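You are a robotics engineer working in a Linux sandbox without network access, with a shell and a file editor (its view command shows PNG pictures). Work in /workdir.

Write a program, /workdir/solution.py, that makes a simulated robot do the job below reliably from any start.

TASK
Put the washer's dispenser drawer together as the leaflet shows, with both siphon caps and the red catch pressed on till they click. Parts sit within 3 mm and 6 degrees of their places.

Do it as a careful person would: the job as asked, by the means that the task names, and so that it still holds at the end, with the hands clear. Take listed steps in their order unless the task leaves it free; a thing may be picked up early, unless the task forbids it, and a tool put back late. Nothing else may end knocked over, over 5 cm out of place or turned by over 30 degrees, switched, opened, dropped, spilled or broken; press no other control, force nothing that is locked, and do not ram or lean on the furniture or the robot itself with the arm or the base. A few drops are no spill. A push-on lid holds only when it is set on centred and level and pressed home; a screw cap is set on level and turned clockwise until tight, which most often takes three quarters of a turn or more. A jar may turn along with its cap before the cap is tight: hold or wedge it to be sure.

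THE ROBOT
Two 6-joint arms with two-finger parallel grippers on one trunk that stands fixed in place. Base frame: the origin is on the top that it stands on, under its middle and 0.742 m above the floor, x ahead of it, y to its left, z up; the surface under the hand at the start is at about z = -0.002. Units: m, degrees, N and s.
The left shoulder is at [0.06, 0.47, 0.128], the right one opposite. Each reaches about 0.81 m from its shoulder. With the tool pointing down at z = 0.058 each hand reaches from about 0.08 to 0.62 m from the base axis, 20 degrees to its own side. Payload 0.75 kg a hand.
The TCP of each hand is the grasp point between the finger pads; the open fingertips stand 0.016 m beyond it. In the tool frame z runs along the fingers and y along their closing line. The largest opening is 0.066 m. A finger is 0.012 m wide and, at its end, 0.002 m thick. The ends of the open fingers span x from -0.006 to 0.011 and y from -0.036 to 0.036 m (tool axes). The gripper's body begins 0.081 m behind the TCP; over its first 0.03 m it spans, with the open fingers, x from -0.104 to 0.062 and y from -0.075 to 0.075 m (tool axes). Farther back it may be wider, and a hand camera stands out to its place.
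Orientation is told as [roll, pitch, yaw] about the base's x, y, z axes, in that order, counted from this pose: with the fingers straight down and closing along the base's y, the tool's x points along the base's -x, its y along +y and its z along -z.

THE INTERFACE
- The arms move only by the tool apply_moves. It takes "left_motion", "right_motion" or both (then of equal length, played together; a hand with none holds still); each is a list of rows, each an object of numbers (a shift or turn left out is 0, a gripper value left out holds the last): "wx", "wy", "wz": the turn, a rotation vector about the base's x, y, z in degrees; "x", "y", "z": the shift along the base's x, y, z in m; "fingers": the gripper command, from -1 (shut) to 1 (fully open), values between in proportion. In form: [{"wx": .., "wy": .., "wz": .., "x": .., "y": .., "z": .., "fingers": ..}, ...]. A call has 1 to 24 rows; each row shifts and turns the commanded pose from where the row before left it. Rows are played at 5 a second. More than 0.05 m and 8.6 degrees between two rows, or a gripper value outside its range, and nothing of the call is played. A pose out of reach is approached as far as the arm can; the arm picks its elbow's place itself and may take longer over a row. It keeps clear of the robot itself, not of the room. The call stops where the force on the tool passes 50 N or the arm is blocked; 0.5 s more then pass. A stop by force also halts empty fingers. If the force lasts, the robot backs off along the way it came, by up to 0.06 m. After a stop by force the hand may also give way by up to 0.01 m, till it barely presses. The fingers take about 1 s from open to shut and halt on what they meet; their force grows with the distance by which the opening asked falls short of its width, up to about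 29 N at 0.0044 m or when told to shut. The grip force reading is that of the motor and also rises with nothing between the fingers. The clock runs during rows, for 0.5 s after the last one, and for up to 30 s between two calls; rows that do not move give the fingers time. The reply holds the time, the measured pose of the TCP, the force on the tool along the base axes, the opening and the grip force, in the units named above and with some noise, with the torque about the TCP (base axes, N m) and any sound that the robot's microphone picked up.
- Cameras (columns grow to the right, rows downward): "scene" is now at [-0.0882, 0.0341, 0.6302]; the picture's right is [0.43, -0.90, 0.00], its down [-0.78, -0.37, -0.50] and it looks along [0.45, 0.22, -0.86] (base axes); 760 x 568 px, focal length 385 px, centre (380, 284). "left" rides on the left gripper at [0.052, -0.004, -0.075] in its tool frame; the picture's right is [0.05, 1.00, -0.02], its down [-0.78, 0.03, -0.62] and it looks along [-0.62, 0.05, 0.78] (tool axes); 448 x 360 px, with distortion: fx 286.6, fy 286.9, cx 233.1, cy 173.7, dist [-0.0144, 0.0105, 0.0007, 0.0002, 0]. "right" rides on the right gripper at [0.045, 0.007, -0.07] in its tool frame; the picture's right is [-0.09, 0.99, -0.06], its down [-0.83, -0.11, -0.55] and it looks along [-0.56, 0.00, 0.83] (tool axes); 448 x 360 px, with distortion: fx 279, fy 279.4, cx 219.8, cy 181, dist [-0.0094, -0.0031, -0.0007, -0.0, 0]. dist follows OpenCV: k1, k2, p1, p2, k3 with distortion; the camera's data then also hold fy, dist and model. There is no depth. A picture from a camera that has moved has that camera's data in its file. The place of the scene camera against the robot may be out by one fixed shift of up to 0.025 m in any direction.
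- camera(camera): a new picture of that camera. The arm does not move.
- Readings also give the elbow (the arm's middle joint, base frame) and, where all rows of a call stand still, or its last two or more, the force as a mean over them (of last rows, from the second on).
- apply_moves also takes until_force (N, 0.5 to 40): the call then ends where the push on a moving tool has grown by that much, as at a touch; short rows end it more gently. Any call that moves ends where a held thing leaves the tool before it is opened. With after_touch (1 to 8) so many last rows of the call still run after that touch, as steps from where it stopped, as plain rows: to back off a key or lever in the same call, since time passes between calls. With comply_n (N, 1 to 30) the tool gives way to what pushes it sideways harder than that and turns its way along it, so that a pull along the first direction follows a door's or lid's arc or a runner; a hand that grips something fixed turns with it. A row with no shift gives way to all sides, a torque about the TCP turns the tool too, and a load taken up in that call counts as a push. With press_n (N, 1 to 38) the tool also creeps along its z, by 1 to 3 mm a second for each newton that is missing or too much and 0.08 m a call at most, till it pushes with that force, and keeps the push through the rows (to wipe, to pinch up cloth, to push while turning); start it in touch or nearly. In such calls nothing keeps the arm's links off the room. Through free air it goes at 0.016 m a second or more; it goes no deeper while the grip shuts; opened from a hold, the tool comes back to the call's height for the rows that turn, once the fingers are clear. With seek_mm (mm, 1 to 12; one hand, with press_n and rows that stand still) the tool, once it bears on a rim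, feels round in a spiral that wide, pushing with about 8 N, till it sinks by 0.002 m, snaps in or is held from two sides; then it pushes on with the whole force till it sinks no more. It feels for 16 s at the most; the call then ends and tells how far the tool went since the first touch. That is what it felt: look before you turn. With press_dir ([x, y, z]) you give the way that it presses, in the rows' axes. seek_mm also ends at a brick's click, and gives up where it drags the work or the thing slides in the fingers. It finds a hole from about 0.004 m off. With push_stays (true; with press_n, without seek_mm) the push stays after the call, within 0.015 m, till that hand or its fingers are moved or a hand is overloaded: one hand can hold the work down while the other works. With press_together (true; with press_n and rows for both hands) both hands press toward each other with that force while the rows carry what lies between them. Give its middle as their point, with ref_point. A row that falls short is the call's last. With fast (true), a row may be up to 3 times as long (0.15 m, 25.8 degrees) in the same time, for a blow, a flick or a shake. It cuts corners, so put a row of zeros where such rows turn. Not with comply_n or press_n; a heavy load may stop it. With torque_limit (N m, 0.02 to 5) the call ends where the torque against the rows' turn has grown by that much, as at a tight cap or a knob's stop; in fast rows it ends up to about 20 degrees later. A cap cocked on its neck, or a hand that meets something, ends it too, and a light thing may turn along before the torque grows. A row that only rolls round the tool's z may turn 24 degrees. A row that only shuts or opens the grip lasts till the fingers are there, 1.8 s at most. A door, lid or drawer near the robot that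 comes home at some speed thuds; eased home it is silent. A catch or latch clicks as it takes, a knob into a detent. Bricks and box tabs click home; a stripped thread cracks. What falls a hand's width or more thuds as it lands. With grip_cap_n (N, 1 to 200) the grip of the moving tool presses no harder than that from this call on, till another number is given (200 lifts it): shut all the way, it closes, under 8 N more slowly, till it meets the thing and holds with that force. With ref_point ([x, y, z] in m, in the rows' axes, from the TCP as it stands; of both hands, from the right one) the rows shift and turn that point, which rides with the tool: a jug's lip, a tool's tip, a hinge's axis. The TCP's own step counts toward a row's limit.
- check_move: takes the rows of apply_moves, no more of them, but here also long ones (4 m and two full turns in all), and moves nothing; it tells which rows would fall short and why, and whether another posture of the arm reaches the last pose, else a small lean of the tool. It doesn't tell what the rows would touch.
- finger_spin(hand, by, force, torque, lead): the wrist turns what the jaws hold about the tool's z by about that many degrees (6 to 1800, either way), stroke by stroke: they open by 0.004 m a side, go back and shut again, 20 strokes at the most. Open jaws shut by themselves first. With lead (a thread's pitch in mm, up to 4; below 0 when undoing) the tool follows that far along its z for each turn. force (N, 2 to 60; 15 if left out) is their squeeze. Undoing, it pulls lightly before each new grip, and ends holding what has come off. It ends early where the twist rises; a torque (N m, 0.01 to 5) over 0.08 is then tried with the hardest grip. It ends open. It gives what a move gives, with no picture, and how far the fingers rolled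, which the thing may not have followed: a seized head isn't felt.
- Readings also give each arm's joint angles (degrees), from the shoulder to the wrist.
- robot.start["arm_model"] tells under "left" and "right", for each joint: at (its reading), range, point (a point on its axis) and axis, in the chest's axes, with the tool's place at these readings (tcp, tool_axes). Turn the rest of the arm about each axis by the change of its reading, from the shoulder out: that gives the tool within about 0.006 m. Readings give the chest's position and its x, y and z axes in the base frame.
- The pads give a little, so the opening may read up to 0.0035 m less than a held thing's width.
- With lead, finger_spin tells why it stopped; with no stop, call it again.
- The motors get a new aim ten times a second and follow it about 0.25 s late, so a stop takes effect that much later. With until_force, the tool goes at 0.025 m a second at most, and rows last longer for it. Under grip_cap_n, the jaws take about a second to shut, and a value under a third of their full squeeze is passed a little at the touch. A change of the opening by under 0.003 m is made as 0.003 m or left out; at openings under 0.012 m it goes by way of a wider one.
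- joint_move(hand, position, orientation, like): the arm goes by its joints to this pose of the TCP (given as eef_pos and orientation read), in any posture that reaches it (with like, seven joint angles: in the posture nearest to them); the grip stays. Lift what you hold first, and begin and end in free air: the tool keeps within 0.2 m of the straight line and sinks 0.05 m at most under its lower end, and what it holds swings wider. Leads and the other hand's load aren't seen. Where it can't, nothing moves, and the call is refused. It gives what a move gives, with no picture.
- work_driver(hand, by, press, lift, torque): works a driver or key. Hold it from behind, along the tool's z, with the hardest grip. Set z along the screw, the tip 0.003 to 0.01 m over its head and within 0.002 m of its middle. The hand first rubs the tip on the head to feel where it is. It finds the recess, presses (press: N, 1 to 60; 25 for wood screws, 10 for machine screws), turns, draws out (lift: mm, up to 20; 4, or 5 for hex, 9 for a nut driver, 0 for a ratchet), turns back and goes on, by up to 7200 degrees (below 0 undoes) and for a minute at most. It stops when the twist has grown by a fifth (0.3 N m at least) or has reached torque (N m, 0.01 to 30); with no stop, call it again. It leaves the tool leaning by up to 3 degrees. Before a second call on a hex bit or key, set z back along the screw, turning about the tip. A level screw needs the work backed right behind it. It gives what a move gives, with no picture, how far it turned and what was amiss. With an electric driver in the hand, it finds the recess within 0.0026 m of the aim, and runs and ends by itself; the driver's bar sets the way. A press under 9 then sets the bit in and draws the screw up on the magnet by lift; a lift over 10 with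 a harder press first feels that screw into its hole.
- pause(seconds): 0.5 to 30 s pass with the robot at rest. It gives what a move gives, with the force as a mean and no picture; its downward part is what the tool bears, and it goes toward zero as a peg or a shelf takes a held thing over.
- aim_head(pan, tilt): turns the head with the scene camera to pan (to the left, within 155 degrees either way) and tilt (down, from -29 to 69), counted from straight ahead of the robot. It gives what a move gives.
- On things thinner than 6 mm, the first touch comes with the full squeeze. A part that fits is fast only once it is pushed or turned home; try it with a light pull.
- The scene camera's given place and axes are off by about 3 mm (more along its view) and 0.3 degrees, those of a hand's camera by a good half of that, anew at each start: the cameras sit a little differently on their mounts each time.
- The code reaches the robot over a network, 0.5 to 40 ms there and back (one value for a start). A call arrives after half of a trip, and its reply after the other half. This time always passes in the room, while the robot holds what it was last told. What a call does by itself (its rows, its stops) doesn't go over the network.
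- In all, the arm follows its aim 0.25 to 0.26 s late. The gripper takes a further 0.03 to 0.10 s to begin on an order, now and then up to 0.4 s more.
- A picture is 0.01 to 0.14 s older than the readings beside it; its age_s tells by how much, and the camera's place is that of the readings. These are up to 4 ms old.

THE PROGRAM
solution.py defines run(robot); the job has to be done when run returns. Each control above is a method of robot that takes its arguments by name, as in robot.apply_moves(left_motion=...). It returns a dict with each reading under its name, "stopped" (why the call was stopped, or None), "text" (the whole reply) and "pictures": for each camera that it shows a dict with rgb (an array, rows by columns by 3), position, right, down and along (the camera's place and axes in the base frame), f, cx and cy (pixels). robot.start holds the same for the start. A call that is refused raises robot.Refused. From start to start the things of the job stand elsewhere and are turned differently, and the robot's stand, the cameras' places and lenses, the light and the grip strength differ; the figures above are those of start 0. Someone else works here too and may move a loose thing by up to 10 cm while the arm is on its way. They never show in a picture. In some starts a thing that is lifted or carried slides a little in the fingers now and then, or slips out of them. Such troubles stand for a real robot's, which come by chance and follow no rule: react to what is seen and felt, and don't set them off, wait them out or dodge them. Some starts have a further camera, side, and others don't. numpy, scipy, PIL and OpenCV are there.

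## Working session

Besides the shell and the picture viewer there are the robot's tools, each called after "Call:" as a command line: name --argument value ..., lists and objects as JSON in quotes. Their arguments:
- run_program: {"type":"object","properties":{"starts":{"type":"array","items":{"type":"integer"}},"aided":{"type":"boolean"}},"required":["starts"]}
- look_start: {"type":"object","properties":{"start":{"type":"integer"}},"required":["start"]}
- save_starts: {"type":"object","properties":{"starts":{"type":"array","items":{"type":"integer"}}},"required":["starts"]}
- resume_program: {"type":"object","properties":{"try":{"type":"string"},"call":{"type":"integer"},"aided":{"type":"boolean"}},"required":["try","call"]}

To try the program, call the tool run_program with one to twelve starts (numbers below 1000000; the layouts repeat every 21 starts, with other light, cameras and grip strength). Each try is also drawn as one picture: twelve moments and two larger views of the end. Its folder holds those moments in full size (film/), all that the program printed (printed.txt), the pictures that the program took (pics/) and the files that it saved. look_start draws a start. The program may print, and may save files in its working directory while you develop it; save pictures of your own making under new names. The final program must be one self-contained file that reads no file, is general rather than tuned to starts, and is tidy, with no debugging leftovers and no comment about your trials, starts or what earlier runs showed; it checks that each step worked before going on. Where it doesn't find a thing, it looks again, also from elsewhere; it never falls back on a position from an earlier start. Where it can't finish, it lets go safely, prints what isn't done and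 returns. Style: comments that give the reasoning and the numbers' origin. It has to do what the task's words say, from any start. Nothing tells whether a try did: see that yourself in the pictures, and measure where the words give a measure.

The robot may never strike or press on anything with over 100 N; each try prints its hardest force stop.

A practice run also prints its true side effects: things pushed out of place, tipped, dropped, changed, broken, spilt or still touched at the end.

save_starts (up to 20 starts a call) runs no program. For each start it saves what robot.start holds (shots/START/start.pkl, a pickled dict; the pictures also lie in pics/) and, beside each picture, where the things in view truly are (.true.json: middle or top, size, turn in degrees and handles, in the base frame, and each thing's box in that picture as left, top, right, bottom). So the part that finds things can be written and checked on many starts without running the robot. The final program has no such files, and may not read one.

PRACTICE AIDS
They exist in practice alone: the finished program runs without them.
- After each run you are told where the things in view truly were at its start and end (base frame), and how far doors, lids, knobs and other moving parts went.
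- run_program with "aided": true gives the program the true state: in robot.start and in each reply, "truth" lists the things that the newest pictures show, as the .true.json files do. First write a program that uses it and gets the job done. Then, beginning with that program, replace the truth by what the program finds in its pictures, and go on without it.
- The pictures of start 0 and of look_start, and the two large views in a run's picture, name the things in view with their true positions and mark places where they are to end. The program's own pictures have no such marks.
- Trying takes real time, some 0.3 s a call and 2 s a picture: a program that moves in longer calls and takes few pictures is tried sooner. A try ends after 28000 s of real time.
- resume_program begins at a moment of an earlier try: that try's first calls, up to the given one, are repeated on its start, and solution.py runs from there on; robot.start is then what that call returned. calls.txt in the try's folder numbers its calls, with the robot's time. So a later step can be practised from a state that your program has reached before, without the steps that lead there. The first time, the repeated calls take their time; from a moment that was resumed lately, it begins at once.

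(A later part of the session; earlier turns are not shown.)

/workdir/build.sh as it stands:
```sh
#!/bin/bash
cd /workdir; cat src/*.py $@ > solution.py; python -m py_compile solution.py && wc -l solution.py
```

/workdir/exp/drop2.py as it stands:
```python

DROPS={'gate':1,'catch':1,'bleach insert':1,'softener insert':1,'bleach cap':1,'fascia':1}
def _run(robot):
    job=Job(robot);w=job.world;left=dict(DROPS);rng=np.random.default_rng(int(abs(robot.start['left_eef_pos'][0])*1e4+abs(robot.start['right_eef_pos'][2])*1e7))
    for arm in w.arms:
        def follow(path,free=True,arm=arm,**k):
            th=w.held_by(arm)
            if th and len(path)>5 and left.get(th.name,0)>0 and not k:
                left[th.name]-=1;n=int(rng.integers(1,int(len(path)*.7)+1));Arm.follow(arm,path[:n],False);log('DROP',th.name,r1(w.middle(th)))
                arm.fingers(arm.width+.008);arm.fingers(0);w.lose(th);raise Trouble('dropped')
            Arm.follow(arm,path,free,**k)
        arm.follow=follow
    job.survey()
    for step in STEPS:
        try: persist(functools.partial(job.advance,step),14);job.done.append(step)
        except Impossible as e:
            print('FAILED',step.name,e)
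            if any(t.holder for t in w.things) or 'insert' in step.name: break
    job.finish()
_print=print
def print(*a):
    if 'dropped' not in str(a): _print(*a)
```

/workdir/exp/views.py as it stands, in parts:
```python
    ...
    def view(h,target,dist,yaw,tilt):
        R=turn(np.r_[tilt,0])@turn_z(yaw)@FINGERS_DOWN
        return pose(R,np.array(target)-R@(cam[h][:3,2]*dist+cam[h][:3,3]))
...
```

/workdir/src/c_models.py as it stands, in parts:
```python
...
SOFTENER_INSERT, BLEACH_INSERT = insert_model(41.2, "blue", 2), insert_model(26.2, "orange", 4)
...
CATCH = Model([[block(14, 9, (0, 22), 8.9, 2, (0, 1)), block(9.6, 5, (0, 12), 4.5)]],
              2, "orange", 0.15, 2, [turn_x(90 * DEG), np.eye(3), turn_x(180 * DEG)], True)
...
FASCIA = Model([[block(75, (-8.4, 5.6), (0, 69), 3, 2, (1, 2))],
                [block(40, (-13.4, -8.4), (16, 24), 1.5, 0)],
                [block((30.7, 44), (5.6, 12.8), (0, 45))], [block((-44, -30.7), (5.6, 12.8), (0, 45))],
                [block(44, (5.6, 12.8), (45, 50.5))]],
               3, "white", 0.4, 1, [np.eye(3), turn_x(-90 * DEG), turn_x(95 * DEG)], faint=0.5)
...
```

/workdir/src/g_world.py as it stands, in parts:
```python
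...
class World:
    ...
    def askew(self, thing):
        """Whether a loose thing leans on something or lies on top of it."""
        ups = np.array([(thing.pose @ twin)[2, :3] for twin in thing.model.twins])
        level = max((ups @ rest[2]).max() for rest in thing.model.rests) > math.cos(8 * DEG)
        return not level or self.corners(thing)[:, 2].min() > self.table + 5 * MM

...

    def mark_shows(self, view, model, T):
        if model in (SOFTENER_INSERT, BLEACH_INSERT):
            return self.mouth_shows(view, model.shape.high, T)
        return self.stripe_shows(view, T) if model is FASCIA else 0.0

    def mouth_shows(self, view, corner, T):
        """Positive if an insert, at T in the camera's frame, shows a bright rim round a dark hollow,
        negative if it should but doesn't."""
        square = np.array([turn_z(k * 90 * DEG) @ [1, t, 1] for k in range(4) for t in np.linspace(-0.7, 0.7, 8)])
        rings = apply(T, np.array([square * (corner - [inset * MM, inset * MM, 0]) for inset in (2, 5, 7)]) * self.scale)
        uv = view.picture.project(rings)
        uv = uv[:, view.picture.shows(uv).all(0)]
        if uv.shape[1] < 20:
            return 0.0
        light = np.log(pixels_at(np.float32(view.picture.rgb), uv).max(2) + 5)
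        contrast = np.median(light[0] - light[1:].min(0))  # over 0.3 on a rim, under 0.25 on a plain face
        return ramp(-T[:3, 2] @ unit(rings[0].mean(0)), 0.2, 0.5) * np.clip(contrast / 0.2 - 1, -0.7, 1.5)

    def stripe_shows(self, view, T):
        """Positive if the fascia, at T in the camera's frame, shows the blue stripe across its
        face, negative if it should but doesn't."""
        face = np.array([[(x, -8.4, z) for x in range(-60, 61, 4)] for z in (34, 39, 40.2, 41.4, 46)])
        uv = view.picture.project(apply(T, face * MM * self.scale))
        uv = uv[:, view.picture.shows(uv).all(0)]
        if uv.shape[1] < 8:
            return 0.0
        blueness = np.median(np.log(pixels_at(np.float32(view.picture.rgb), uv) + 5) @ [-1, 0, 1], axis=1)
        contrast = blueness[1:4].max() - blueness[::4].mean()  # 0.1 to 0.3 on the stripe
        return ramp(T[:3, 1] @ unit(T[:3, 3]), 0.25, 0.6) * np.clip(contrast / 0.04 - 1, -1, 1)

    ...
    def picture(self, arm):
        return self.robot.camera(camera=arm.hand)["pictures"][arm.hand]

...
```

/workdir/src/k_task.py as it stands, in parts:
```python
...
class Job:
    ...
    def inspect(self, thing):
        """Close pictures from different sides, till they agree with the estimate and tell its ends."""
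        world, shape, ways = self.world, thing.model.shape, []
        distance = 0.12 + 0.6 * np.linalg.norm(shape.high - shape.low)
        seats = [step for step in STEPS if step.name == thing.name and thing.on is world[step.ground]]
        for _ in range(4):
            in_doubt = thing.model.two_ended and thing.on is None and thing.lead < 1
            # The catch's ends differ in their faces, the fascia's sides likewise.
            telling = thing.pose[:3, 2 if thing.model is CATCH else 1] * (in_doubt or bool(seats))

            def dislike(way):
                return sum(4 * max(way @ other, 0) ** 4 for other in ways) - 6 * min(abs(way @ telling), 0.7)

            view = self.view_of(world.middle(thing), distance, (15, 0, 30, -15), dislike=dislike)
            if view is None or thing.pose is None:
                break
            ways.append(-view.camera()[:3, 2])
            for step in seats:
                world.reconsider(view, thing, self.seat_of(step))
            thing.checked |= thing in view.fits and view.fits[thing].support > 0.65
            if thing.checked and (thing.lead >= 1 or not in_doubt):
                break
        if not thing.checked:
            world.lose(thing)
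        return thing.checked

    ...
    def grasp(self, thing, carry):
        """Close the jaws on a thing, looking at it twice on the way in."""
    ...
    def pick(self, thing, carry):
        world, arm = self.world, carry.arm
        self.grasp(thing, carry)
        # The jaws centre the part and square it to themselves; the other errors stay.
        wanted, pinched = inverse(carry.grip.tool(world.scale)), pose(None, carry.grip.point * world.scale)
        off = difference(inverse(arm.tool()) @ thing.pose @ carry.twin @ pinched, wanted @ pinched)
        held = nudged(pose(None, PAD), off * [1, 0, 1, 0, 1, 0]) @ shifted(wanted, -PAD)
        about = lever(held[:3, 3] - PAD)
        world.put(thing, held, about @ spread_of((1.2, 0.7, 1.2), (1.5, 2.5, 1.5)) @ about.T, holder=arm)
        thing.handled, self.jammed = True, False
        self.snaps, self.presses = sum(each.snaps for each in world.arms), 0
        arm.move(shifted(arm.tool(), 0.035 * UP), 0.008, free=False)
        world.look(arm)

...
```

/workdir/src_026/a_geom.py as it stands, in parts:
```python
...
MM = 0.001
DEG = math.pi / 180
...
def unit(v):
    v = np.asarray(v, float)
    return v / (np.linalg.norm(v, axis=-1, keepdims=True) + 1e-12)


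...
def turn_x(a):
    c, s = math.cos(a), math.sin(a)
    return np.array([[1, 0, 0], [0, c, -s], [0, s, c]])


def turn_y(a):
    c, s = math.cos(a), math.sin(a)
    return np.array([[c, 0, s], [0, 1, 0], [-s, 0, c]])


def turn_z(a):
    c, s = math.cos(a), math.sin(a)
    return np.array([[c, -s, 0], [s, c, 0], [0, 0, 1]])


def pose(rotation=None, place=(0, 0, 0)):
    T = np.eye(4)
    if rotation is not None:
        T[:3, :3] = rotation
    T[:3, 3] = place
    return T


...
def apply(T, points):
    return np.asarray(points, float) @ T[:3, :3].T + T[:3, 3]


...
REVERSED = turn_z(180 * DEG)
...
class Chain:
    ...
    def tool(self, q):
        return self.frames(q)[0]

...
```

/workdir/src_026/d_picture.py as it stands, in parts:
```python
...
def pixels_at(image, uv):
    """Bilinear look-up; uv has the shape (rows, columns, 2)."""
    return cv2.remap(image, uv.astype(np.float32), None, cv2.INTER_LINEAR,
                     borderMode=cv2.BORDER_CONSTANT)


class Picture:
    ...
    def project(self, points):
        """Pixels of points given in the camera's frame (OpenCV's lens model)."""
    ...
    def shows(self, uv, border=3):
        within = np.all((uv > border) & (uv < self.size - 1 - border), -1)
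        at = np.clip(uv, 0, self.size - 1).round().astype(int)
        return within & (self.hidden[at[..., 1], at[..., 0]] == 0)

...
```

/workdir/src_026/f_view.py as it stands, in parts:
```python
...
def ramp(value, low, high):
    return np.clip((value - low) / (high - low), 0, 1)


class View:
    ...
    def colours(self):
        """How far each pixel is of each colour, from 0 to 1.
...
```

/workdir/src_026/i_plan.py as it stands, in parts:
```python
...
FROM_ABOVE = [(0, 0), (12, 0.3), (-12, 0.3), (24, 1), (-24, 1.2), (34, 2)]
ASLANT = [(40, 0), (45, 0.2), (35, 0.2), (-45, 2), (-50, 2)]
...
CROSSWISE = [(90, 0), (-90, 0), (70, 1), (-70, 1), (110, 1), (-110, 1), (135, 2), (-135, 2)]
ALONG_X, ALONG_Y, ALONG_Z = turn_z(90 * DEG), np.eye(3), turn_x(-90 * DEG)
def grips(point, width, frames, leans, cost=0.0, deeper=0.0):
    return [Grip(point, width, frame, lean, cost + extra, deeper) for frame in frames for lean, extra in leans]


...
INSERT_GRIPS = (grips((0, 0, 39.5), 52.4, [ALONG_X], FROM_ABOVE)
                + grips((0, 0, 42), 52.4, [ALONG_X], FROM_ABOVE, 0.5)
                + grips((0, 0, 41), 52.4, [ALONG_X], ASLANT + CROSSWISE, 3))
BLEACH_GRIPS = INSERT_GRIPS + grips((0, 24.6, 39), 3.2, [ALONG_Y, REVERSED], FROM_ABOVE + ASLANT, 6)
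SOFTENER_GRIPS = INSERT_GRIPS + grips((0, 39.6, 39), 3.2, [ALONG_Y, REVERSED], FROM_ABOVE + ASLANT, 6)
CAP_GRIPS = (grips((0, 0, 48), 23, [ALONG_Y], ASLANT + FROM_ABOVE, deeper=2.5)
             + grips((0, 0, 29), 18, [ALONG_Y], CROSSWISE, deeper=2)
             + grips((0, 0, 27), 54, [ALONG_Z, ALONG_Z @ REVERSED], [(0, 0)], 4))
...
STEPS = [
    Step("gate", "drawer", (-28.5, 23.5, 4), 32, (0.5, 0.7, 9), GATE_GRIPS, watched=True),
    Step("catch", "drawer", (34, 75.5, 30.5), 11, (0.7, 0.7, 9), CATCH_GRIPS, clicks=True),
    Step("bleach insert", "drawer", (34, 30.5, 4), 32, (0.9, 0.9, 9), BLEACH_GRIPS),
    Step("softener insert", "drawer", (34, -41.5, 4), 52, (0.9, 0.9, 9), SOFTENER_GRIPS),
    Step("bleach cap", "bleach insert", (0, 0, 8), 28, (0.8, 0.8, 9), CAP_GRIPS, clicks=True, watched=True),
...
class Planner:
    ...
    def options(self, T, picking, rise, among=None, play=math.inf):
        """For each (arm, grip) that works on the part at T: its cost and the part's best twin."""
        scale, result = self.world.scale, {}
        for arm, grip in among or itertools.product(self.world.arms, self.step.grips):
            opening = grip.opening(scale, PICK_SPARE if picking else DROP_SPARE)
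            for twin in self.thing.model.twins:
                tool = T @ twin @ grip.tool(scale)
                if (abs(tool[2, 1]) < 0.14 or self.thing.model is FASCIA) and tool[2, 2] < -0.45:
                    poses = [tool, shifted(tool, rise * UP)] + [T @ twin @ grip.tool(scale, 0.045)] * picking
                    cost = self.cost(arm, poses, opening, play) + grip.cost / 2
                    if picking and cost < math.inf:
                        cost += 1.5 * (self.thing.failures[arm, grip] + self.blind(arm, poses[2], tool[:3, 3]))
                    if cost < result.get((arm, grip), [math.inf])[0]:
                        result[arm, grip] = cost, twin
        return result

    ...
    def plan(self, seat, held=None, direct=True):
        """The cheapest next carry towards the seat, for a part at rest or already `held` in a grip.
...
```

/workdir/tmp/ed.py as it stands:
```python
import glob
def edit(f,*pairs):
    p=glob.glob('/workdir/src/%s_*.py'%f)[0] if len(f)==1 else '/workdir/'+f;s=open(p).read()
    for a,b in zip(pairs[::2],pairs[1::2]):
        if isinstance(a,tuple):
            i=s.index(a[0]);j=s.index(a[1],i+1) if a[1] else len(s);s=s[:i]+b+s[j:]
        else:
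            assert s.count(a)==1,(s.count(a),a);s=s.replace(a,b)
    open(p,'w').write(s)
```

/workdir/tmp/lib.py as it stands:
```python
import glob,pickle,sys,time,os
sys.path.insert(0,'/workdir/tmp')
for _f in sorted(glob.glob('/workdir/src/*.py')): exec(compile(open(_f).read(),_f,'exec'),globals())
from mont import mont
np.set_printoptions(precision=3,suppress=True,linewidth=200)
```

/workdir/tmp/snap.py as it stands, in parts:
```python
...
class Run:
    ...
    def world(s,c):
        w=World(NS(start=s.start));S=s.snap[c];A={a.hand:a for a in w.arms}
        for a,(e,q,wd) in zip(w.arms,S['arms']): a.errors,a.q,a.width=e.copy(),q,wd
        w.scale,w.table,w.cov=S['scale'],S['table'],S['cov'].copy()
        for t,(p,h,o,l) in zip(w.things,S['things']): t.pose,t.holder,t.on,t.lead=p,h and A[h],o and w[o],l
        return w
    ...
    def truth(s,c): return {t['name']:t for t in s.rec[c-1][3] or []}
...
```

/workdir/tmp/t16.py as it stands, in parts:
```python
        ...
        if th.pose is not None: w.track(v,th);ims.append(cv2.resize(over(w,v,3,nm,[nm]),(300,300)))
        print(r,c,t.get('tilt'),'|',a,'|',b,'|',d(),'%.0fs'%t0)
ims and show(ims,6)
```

```bash
cd /workdir/tmp; export OMP_NUM_THREADS=1 OPENBLAS_NUM_THREADS=1; python - <<'E'
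from ed import edit
edit('g',('    def mark_shows','    def stripe_shows'),'''    def mark_shows(self, view, model, T):
        if model in (SOFTENER_INSERT, BLEACH_INSERT):
            return self.mouth_shows(view, model, T)
        return self.stripe_shows(view, T) if model is FASCIA else 0.0

    def mouth_shows(self, view, model, T):
        """Positive if an insert, at T in the camera's frame, shows a bright rim round a dark hollow,
        negative if it should but doesn't."""
        square = np.array([turn_z(k * 90 * DEG) @ [1, t, 1] for k in range(4) for t in np.linspace(-0.7, 0.7, 8)])
        rings = np.array([square * (model.shape.high - [inset * MM, inset * MM, 0]) for inset in (2, 5, 7)])
        rings = apply(T, rings * self.scale)
        uv = view.picture.project(rings)
        uv = uv[:, (view.picture.shows(uv) & (pixels_at(view.colours[model.colour], uv) > 0.5)).all(0)]
        if uv.shape[1] < 12:
            return 0.0
        light = np.log(pixels_at(np.float32(view.picture.rgb), uv).max(2) + 5)
        contrast = np.mean(light[0] - light[1:].min(0))  # 0.3 to 1 on a rim, mostly under 0.2 on a plain face
        return ramp(-T[:3, 2] @ unit(rings[0].mean(0)), 0.08, 0.25) * np.clip((contrast - 0.28) / 0.1, -1.5, 2.5)

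''')
edit('i','''                + grips((0, 0, 41), 52.4, [ALONG_X], ASLANT + CROSSWISE, 3))
''','''                + grips((0, 0, 41), 52.4, [ALONG_X], ASLANT + CROSSWISE, 3))
# One that has fallen over between walls is lifted out by its foot or by the side that is uppermost.
INSERT_GRIPS += (grips((0, 0, 7), 52.4, [turn_x(math.pi) @ ALONG_X], FROM_ABOVE, 6)
                 + grips((22, 0, 23), 46, [turn_y(90 * DEG) @ ALONG_X @ side for side in (ALONG_Y, REVERSED)], FROM_ABOVE, 6))
''','''                if (abs(tool[2, 1]) < 0.14 or self.thing.model is FASCIA) and tool[2, 2] < -0.45:''',
'''                # A round part would roll from between jaws that aren't level.
                if (abs(tool[2, 1]) < 0.14 or len(self.thing.model.twins) <= 4) and tool[2, 2] < -0.45:''')
edit('k','''            # The catch's ends differ in their faces, the fascia's sides likewise.
            telling = thing.pose[:3, 2 if thing.model is CATCH else 1] * (in_doubt or bool(seats))
''','''            # Hollow parts are told by their ends' faces, the others from the side.
            hollow = thing.model in (CATCH, SOFTENER_INSERT, BLEACH_INSERT)
            telling = thing.pose[:3, 2 if hollow else 1] * (in_doubt or bool(seats))
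''')
edit('tmp/t16.py',"        print(r,c,t.get","""        if th.pose is not None and c==int(c0):
            st=next(s for s in STEPS if s.name==nm);t1=time.time();p=Planner(w,st).plan(w[st.ground].pose@pose(None,st.seat*w.scale));print('   plan',p and (p.arm.hand,p.grip.point/MM,p.is_stop),'%.0fs'%(time.time()-t1))
        print(r,c,t.get""")
E
(python t16.py s:25_127:365:1 b:25_128:358:2 g:25_127:58:1 > o1.txt &) ; time python t16.py s:25_130:332:3 s:25_132:341:1 s:25_132:343:1; cat o1.txt
```

```text
   plan ('left', array([ 0. ,  0. , 39.5]), False) 0s
25_130 332 28 | - | [ 7. -4.  4.] tilt 151 z[-0.   0.5 -0.9] s0.95 lead 0.0 | [ 7. -3.  2.] tilt 28 z[ 0.  -0.5  0.9] s0.75 lead 1.7 26s
25_130 334 28 | - | [ 7. -5.  5.] tilt 152 z[-0.   0.5 -0.9] s0.96 lead 0.0 | [ 7. -4.  2.] tilt 28 z[ 0.  -0.5  0.9] s0.74 lead 1.6 28s
25_130 336 28 | - | [ 7. -2.  5.] tilt 150 z[-0.   0.5 -0.9] s0.94 lead 0.0 | [ 7. -2.  3.] tilt 28 z[ 0.  -0.5  0.9] s0.70 lead 1.3 28s
   plan ('left', array([0., 0., 7.]), True) 3s
25_132 341 90 | - | [1. 1. 0.] tilt 175 z[-0.1 -0.1 -1. ] s0.67 lead 0.0 | [ 1. -0. -2.] tilt 175 z[-0.  -0.1 -1. ] s0.77 lead -0.1 25s
   plan ('left', array([22.,  0., 23.]), True) 3s
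25_132 343 90 | - | [-1.  5.  9.] tilt 92 z[ 0.6  0.8 -0. ] s0.60 lead 0.0 | [-1.  5.  7.] tilt 88 z[-0.7 -0.8  0. ] s0.79 lead 1.0 25s
   plan ('left', array([ 0.,  0., 41.]), True) 3s
25_127 365 90 | [ 2. -1.  1.] tilt 90 z[ 0.9 -0.3 -0. ] s0.73 lead 0.5 | [ 3. -1.  2.] tilt 89 z[-0.9  0.3  0. ] s0.87 lead 0.0 | [ 2. -1.  1.] tilt 90 z[ 0.9 -0.3 -0. ] s0.73 lead 0.4 26s
   plan ('left', array([ 0. ,  0. , 39.5]), False) 0s
25_128 358 40 | - | [-6.  2.  5.] tilt 140 z[ 0.6 -0.2 -0.8] s0.97 lead 0.0 | [-4.  2.  2.] tilt 40 z[-0.6  0.2  0.8] s0.93 lead 2.4 24s
25_128 360 40 | - | [-9. -1. 13.] tilt 90 z[ 0.3  1.  -0. ] s0.88 lead 0.0 | [-6.  1.  4.] tilt 40 z[-0.6  0.2  0.8] s0.88 lead 2.4 22s
   plan ('right', array([ 0.,  0., 43.]), True) 2s
25_127 58 110 | [-0. -0. -9.] tilt 87 z[0.9 0.3 0.1] s0.78 lead 0.0 | [ 0. -0. -2.] tilt 110 z[ 0.9  0.3 -0.3] s0.84 lead 0.0 | [ 0. -0. -2.] tilt 110 z[ 0.9  0.3 -0.3] s0.84 lead 0.0 17s
real	2m21.880s
user	2m20.404s
sys	0m2.047s
```

```bash
cd /workdir/tmp; python - <<'E'
from ed import edit
edit('k','''        self.grasp(thing, carry)
        # The jaws centre''','''        self.grasp(thing, carry)
        if not thing.on and world.askew(thing):  # it was half hidden, so it is inspected again at a stop
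            thing.checked, thing.lead = False, 0.0
        # The jaws centre''')
edit('exp/drop2.py',"DROPS={'gate':1,'catch':1,'bleach insert':1,'softener insert':1,'bleach cap':1,'fascia':1}","DROPS={'bleach insert':2,'softener insert':2,'fascia':1}")
E
cd ..; ./build.sh exp/dev.py exp/drop2.py
```

```text
2481 solution.py
```

Call:
run_program --starts '[127,128,130,132,136,137,138,139]' --aided true

```text
start 127: the program ran to its end; ended at 1000 s after 880 calls; force stops 0; side effects: none; picture: runs/027_start127/film.png
truly, at the start (base frame, m): dispenser drawer middle [0.267, 0.098, 0.021], turned 64.0 degrees; softener insert middle [0.438, 0.11, 0.017], turned -50.0 degrees; bleach insert middle [0.372, 0.321, 0.017], turned 44.0 degrees; liquid gate middle [0.22, -0.083, 0.025], turned 77.0 degrees; fascia panel middle [0.212, -0.337, 0.027], turned 89.0 degrees; softener siphon cap middle [0.235, 0.269, 0.005], turned 105.0 degrees; bleach siphon cap middle [0.42, 0.218, 0.005], turned 77.0 degrees; release catch middle [0.357, -0.051, 0.004], turned 117.0 degrees; slotted block middle [0.22, -0.083, 0.005], turned -103.0 degrees; dispenser drawer leaflet middle [0.625, -0.009, 0.122], turned -83.0 degrees
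truly, at the end (base frame, m): dispenser drawer middle [0.268, 0.094, 0.021], turned 62.0 degrees; softener insert middle [0.317, 0.103, 0.02], turned -118.0 degrees; bleach insert middle [0.258, 0.135, 0.02], turned -28.0 degrees; liquid gate middle [0.236, 0.081, 0.023], turned -118.0 degrees; fascia panel middle [0.35, 0.05, 0.03], turned 62.0 degrees; softener siphon cap middle [0.041, 0.357, 0.005], turned -83.0 degrees; bleach siphon cap middle [0.258, 0.135, 0.031], turned -120.0 degrees; release catch middle [0.221, 0.155, 0.033], turned 60.0 degrees; descaler sachets box middle [0.607, 0.558, 0.079], turned -118.0 degrees; slotted block middle [0.22, -0.083, 0.005], turned -103.0 degrees
TA the softener insert hasn't been found yet
TA no grip takes the softener cap to its place
TA no grip takes the softener cap to its place
FAILED softener cap 14 tries weren't enough
snaps 2 thuds 1
VERDICT ['softener siphon cap(94.1 362.4 -26.7)0 tilt 86']

start 128: the program ran to its end; ended at 984 s after 798 calls; force stops 0; side effects: none; picture: runs/027_start128/film.png
truly, at the start (base frame, m): dispenser drawer middle [0.139, 0.144, 0.021], turned 164.0 degrees; softener insert middle [0.322, -0.007, 0.016], turned -166.0 degrees; bleach insert middle [0.188, 0.323, 0.016], turned 106.0 degrees; liquid gate middle [0.328, 0.369, 0.025], turned 29.0 degrees; fascia panel middle [0.208, -0.021, 0.028], turned -122.0 degrees; softener siphon cap middle [0.309, 0.204, 0.004], turned -117.0 degrees; bleach siphon cap middle [0.3, 0.119, 0.004], turned -23.0 degrees; release catch middle [0.333, 0.428, 0.002], turned 174.0 degrees; slotted block middle [0.329, 0.35, 0.003], turned -154.0 degrees; descaler sachets box middle [0.504, 0.656, 0.077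], turned -113.0 degrees; dispenser drawer leaflet middle [0.56, 0.205, 0.122], turned -85.0 degrees
truly, at the end (base frame, m): dispenser drawer middle [0.136, 0.132, 0.021], turned 164.0 degrees; softener insert middle [0.114, 0.182, 0.02], turned 164.0 degrees; bleach insert middle [0.095, 0.111, 0.02], turned -16.0 degrees; liquid gate middle [0.157, 0.102, 0.023], turned 164.0 degrees; fascia panel middle [0.163, 0.228, 0.031], turned 164.0 degrees; softener siphon cap middle [0.114, 0.182, 0.033], turned 12.0 degrees; bleach siphon cap middle [0.095, 0.111, 0.033], turned 0.0 degrees; release catch middle [0.083, 0.068, 0.035], turned -16.0 degrees; slotted block middle [0.329, 0.35, 0.003], turned -154.0 degrees; descaler sachets box middle [0.504, 0.656, 0.077], turned -113.0 degrees; dispenser drawer leaflet middle [0.56, 0.205, 0.122], turned -85.0 degrees
TA the softener insert hasn't been found yet
snaps 3 thuds 0
VERDICT ok

start 130: the program ran to its end; ended at 928 s after 785 calls; force stops 0; side effects: none; picture: runs/027_start130/film.png
truly, at the start (base frame, m): dispenser drawer middle [0.405, 0.186, 0.018], turned -84.0 degrees; softener insert middle [0.247, 0.269, 0.013], turned -105.0 degrees; bleach insert middle [0.219, 0.059, 0.013], turned 81.0 degrees; liquid gate middle [0.388, 0.034, 0.022], turned 89.0 degrees; fascia panel middle [0.172, -0.089, 0.024], turned 25.0 degrees; softener siphon cap middle [0.265, 0.144, 0.001], turned -62.0 degrees; bleach siphon cap middle [0.155, 0.28, 0.001], turned 69.0 degrees; release catch middle [0.04, 0.192, 0.0], turned 72.0 degrees; slotted block middle [0.388, 0.034, 0.0], turned -91.0 degrees; dispenser drawer leaflet middle [0.63, 0.188, 0.123], turned -83.0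 degrees
truly, at the end (base frame, m): dispenser drawer middle [0.419, 0.178, 0.018], turned -86.0 degrees; softener insert middle [0.381, 0.141, 0.017], turned 94.0 degrees; bleach insert middle [0.451, 0.146, 0.017], turned -86.0 degrees; liquid gate middle [0.44, 0.207, 0.02], turned 94.0 degrees; fascia panel middle [0.322, 0.171, 0.027], turned -86.0 degrees; softener siphon cap middle [0.381, 0.141, 0.029], turned -22.0 degrees; bleach siphon cap middle [0.451, 0.146, 0.029], turned 79.0 degrees; release catch middle [0.495, 0.15, 0.031], turned 94.0 degrees; descaler sachets box middle [0.539, 0.696, 0.025], turned -46.0 degrees
snaps 3 thuds 0
VERDICT ok

start 132: the program ran to its end; ended at 1137 s after 931 calls; force stops 0; side effects: none; picture: runs/027_start132/film.png
truly, at the start (base frame, m): dispenser drawer middle [0.272, 0.07, 0.023], turned -131.0 degrees; softener insert middle [0.382, 0.268, 0.018], turned 141.0 degrees; bleach insert middle [0.351, -0.108, 0.018], turned -99.0 degrees; liquid gate middle [0.45, 0.135, 0.027], turned 133.0 degrees; fascia panel middle [0.201, -0.125, 0.029], turned -167.0 degrees; softener siphon cap middle [0.246, 0.26, 0.007], turned 41.0 degrees; bleach siphon cap middle [0.202, 0.339, 0.007], turned -142.0 degrees; release catch middle [0.392, -0.311, 0.005], turned -148.0 degrees; slotted block middle [0.45, 0.135, 0.006], turned -47.0 degrees; dispenser drawer leaflet middle [0.64, 0.076, 0.128], turned -92.0 degrees
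truly, at the end (base frame, m): dispenser drawer middle [0.274, 0.063, 0.023], turned -129.0 degrees; softener insert middle [0.224, 0.062, 0.022], turned -129.0 degrees; bleach insert middle [0.276, 0.02, 0.022], turned 141.0 degrees; liquid gate middle [0.308, 0.07, 0.025], turned -129.0 degrees; fascia panel middle [0.202, 0.122, 0.032], turned -129.0 degrees; softener siphon cap middle [0.224, 0.062, 0.033], turned 51.0 degrees; bleach siphon cap middle [0.276, 0.02, 0.033], turned 66.0 degrees; release catch middle [0.309, -0.006, 0.035], turned -130.0 degrees; descaler sachets box middle [0.639, 0.54, 0.061], turned 150.0 degrees; slotted block middle [0.45, 0.135, 0.006], turned -47.0 degrees
TA the bleach insert lies otherwise than planned
TA the bleach insert lies otherwise than planned
TA the softener insert hasn't been found yet
TA the softener insert has swivelled in the fingers
snaps 3 thuds 0
VERDICT ok

start 136: the program ran to its end; ended at 1239 s after 1018 calls; force stops 0; side effects: none; picture: runs/027_start136/film.png
truly, at the start (base frame, m): dispenser drawer middle [0.399, 0.005, 0.022], turned 75.0 degrees; softener insert middle [0.169, 0.146, 0.016], turned 106.0 degrees; bleach insert middle [0.333, 0.28, 0.016], turned -144.0 degrees; liquid gate middle [0.266, -0.134, 0.026], turned 46.0 degrees; fascia panel middle [0.121, -0.081, 0.028], turned 77.0 degrees; softener siphon cap middle [0.342, -0.306, 0.003], turned -112.0 degrees; bleach siphon cap middle [0.449, 0.402, 0.003], turned 97.0 degrees; release catch middle [0.223, 0.032, 0.002], turned 40.0 degrees; slotted block middle [0.266, -0.134, 0.003], turned -134.0 degrees; dispenser drawer leaflet middle [0.669, 0.068, 0.118], turned -88.0 degrees
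truly, at the end (base frame, m): dispenser drawer middle [0.376, -0.023, 0.022], turned 56.0 degrees; softener insert middle [0.434, -0.018, 0.02], turned 56.0 degrees; bleach insert middle [0.37, 0.023, 0.02], turned -34.0 degrees; liquid gate middle [0.339, -0.034, 0.024], turned 56.0 degrees; fascia panel middle [0.463, -0.083, 0.031], turned 56.0 degrees; softener siphon cap middle [0.434, -0.018, 0.033], turned -126.0 degrees; bleach siphon cap middle [0.37, 0.023, 0.033], turned 59.0 degrees; release catch middle [0.331, 0.051, 0.035], turned 54.0 degrees; slotted block middle [0.245, -0.173, 0.003], turned -138.0 degrees; descaler sachets box middle [0.644, 0.495, 0.074], turned -121.0 degrees
TA the softener insert hasn't been found yet
TA the softener insert hasn't been found yet
snaps 3 thuds 1
VERDICT ok

start 137: the program ran to its end; ended at 832 s after 692 calls; force stops 0; side effects: none; picture: runs/027_start137/film.png
truly, at the start (base frame, m): dispenser drawer middle [0.246, 0.091, 0.019], turned -176.0 degrees; softener insert middle [0.196, 0.397, 0.014], turned 61.0 degrees; bleach insert middle [0.354, 0.292, 0.014], turned -156.0 degrees; liquid gate middle [0.396, 0.05, 0.023], turned 84.0 degrees; fascia panel middle [0.169, -0.129, 0.025], turned -135.0 degrees; softener siphon cap middle [0.342, -0.228, 0.003], turned -173.0 degrees; bleach siphon cap middle [0.271, 0.527, 0.003], turned -160.0 degrees; release catch middle [0.134, 0.22, 0.001], turned -47.0 degrees
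truly, at the end (base frame, m): dispenser drawer middle [0.249, 0.08, 0.019], turned -176.0 degrees; softener insert middle [0.216, 0.117, 0.018], turned 4.0 degrees; bleach insert middle [0.221, 0.049, 0.018], turned -86.0 degrees; liquid gate middle [0.278, 0.06, 0.021], turned 4.0 degrees; fascia panel middle [0.242, 0.173, 0.028], turned -176.0 degrees; softener siphon cap middle [0.216, 0.117, 0.029], turned -87.0 degrees; bleach siphon cap middle [0.221, 0.049, 0.029], turned -175.0 degrees; release catch middle [0.223, 0.008, 0.031], turned 4.0 degrees
snaps 3 thuds 2
VERDICT ok

start 138: the program ran to its end; ended at 1137 s after 928 calls; force stops 0; side effects: none; picture: runs/027_start138/film.png
truly, at the start (base frame, m): dispenser drawer middle [0.386, 0.205, 0.021], turned -95.0 degrees; softener insert middle [0.217, -0.085, 0.016], turned 159.0 degrees; bleach insert middle [0.301, 0.382, 0.016], turned 142.0 degrees; liquid gate middle [0.233, 0.16, 0.025], turned 82.0 degrees; fascia panel middle [0.117, 0.015, 0.028], turned -94.0 degrees; softener siphon cap middle [0.304, -0.061, 0.003], turned -63.0 degrees; bleach siphon cap middle [0.335, 0.074, 0.003], turned 85.0 degrees; release catch middle [0.245, 0.283, 0.002], turned -130.0 degrees; slotted block middle [0.233, 0.16, 0.003], turned -98.0 degrees
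truly, at the end (base frame, m): dispenser drawer middle [0.402, 0.197, 0.021], turned -92.0 degrees; softener insert middle [0.358, 0.164, 0.02], turned 88.0 degrees; bleach insert middle [0.432, 0.16, 0.02], turned 178.0 degrees; liquid gate middle [0.428, 0.226, 0.023], turned -92.0 degrees; fascia panel middle [0.299, 0.201, 0.031], turned -92.0 degrees; softener siphon cap middle [0.358, 0.164, 0.033], turned 97.0 degrees; bleach siphon cap middle [0.432, 0.16, 0.033], turned 88.0 degrees; release catch middle [0.478, 0.159, 0.035], turned 87.0 degrees; slotted block middle [0.232, 0.16, 0.003], turned -98.0 degrees; descaler sachets box middle [0.583, 0.638, 0.027], turned -87.0 degrees
TA the bleach insert hasn't been found yet
snaps 3 thuds 1
VERDICT ok

start 139: the program ran to its end; ended at 1299 s after 1033 calls; force stops 0; side effects: none; picture: runs/027_start139/film.png
truly, at the start (base frame, m): dispenser drawer middle [0.138, 0.118, 0.022], turned -164.0 degrees; softener insert middle [0.285, -0.009, 0.016], turned 173.0 degrees; bleach insert middle [0.262, 0.411, 0.016], turned -161.0 degrees; liquid gate middle [0.22, 0.314, 0.026], turned -28.0 degrees; fascia panel middle [0.372, -0.027, 0.028], turned 84.0 degrees; softener siphon cap middle [0.271, 0.141, 0.004], turned -70.0 degrees; bleach siphon cap middle [0.198, 0.424, 0.004], turned -88.0 degrees; release catch middle [0.135, -0.022, 0.002], turned 166.0 degrees; slotted block middle [0.22, 0.314, 0.003], turned 152.0 degrees; dispenser drawer leaflet middle [0.52, 0.182, 0.118], turned -93.0 degrees; descaler sachets box middle [0.429, 0.726, 0.077], turned -91.0 degrees
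truly, at the end (base frame, m): dispenser drawer middle [0.139, 0.113, 0.022], turned -162.0 degrees; softener insert middle [0.093, 0.142, 0.021], turned -163.0 degrees; bleach insert middle [0.114, 0.071, 0.021], turned 108.0 degrees; liquid gate middle [0.173, 0.099, 0.024], turned 18.0 degrees; fascia panel middle [0.107, 0.211, 0.032], turned -162.0 degrees; softener siphon cap middle [0.093, 0.142, 0.033], turned -165.0 degrees; bleach siphon cap middle [0.114, 0.071, 0.033], turned -116.0 degrees; release catch middle [0.129, 0.028, 0.035], turned -162.0 degrees; slotted block middle [0.22, 0.314, 0.003], turned 152.0 degrees; descaler sachets box middle [0.429, 0.726, 0.077], turned -91.0 degrees; dispenser drawer leaflet middle [0.52, 0.182, 0.118], turned -93.0 degrees
TA the bleach insert hasn't been found yet
TA the softener insert hasn't been found yet
snaps 3 thuds 2
VERDICT ok
```

```bash
cd /workdir/tmp; export OMP_NUM_THREADS=1 OPENBLAS_NUM_THREADS=1; rm -rf ../src_027; cp -r ../src ../src_027; cat > moved.py <<'E'
from snap import *
R=Run(sys.argv[1]);n=sys.argv[2];p=None;cp=0
for c in sorted(k for k in R.snap if k!='chk'):
    t=R.truth(c).get(n)
    if t:
        q=np.array(t.get('centre',t.get('middle')))
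        if p is None or np.linalg.norm(q-p)>.004: print(cp,'->',c,q,t.get('tilt'));p=q
        cp=c
E
python moved.py 27_127 "softener siphon cap"; grep -n "DROP\|TROUBLE" ../runs/027_start127/log.txt | head -12 | cut -c1-120; python moved.py 27_136 "slotted block"; grep -n "DROP\|TROUBLE\|PICK" ../runs/027_start136/log.txt | cut -c1-130 | grep -v dropped
```

```text
0 -> 3 [0.235 0.269 0.005] 86
216 -> 222 [0.041 0.357 0.005] 86
186:[196 284s] DROP bleach insert (368.4 297.3 94.4)
190:[198 287s] TROUBLE dropped
211:[217 318s] DROP bleach insert (300.2 305.5 127.5)
216:[219 320s] TROUBLE dropped
307:[317 477s] DROP softener insert (438.7 109.6 61.8)
311:[319 479s] TROUBLE dropped
333:[338 506s] DROP softener insert (350.2 106.3 93.6)
337:[340 509s] TROUBLE dropped
373:[381 583s] TROUBLE the softener insert hasn't been found yet
510:[513 782s] TROUBLE no grip takes the softener cap to its place
514:[517 791s] TROUBLE no grip takes the softener cap to its place
518:[519 794s] TROUBLE no grip takes the softener cap to its place
0 -> 3 [ 0.266 -0.134  0.003] 0
356 -> 364 [ 0.245 -0.173  0.003] 0
25:[39 69s] PICK gate left lean -34 at (267.8 -132.1 27.0) lead 0.0 s 1.049 table -5.6 expect w 29.4
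85:[104 169s] PICK catch right lean 90 at (224.0 33.6 2.5) lead 1.3 s 1.051 table -6.8 expect w 29.4
109:[130 211s] PICK catch left lean 40 at (175.4 13.1 3.0) lead 1.3 s 1.051 table -6.8 expect w 29.4
175:[194 289s] PICK bleach insert left lean 12 at (331.8 282.7 17.3) lead 3.6 s 1.051 table -6.9 expect w 55.1
190:[207 308s] DROP bleach insert (344.8 254.1 101.2)
200:[214 317s] PICK bleach insert left lean -12 at (344.8 254.0 17.2) lead 4.7 s 1.051 table -7.0 expect w 55.1
215:[227 336s] DROP bleach insert (374.9 190.2 107.8)
226:[234 345s] PICK bleach insert left lean 24 at (355.6 229.6 17.2) lead 4.5 s 1.051 table -7.0 expect w 55.1
269:[278 409s] PICK softener insert left lean 34 at (169.4 146.9 17.1) lead 3.2 s 1.051 table -7.0 expect w 55.1
284:[291 427s] DROP softener insert (344.0 37.3 116.8)
324:[338 523s] TROUBLE the softener insert hasn't been found yet
330:[343 559s] PICK softener insert left lean 24 at (267.0 17.9 37.0) lead 2.2 s 1.051 table -6.9 expect w 55.1
347:[358 583s] DROP softener insert (316.5 10.7 125.2)
387:[406 680s] TROUBLE the softener insert hasn't been found yet
403:[428 765s] PICK softener insert left lean 45 at (306.6 -69.4 38.9) lead 3.3 s 1.051 table -7.3 expect w 55.1
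456:[480 837s] PICK bleach cap left lean 40 at (446.4 405.2 4.4) lead 4.3 s 1.051 table -7.1 expect w 24.2
538:[557 937s] PICK softener cap right lean 40 at (345.6 -304.1 4.4) lead 3.9 s 1.051 table -7.1 expect w 24.2
628:[643 1046s] PICK drawer right lean 0 at (405.9 6.5 22.1) lead 3.3 s 1.051 table -7.1 expect w 3.2
645:[664 1082s] PICK fascia right lean -24 at (121.9 -80.6 29.2) lead 3.4 s 1.051 table -7.1 expect w 14.6
660:[677 1098s] DROP fascia (121.3 -83.7 69.9)
670:[684 1108s] PICK fascia right lean 0 at (121.3 -78.9 29.2) lead 3.5 s 1.051 table -7.1 expect w 14.6
694:[706 1139s] PICK fascia right lean 24 at (119.5 -89.6 29.7) lead 3.5 s 1.051 table -7.1 expect w 14.6
```

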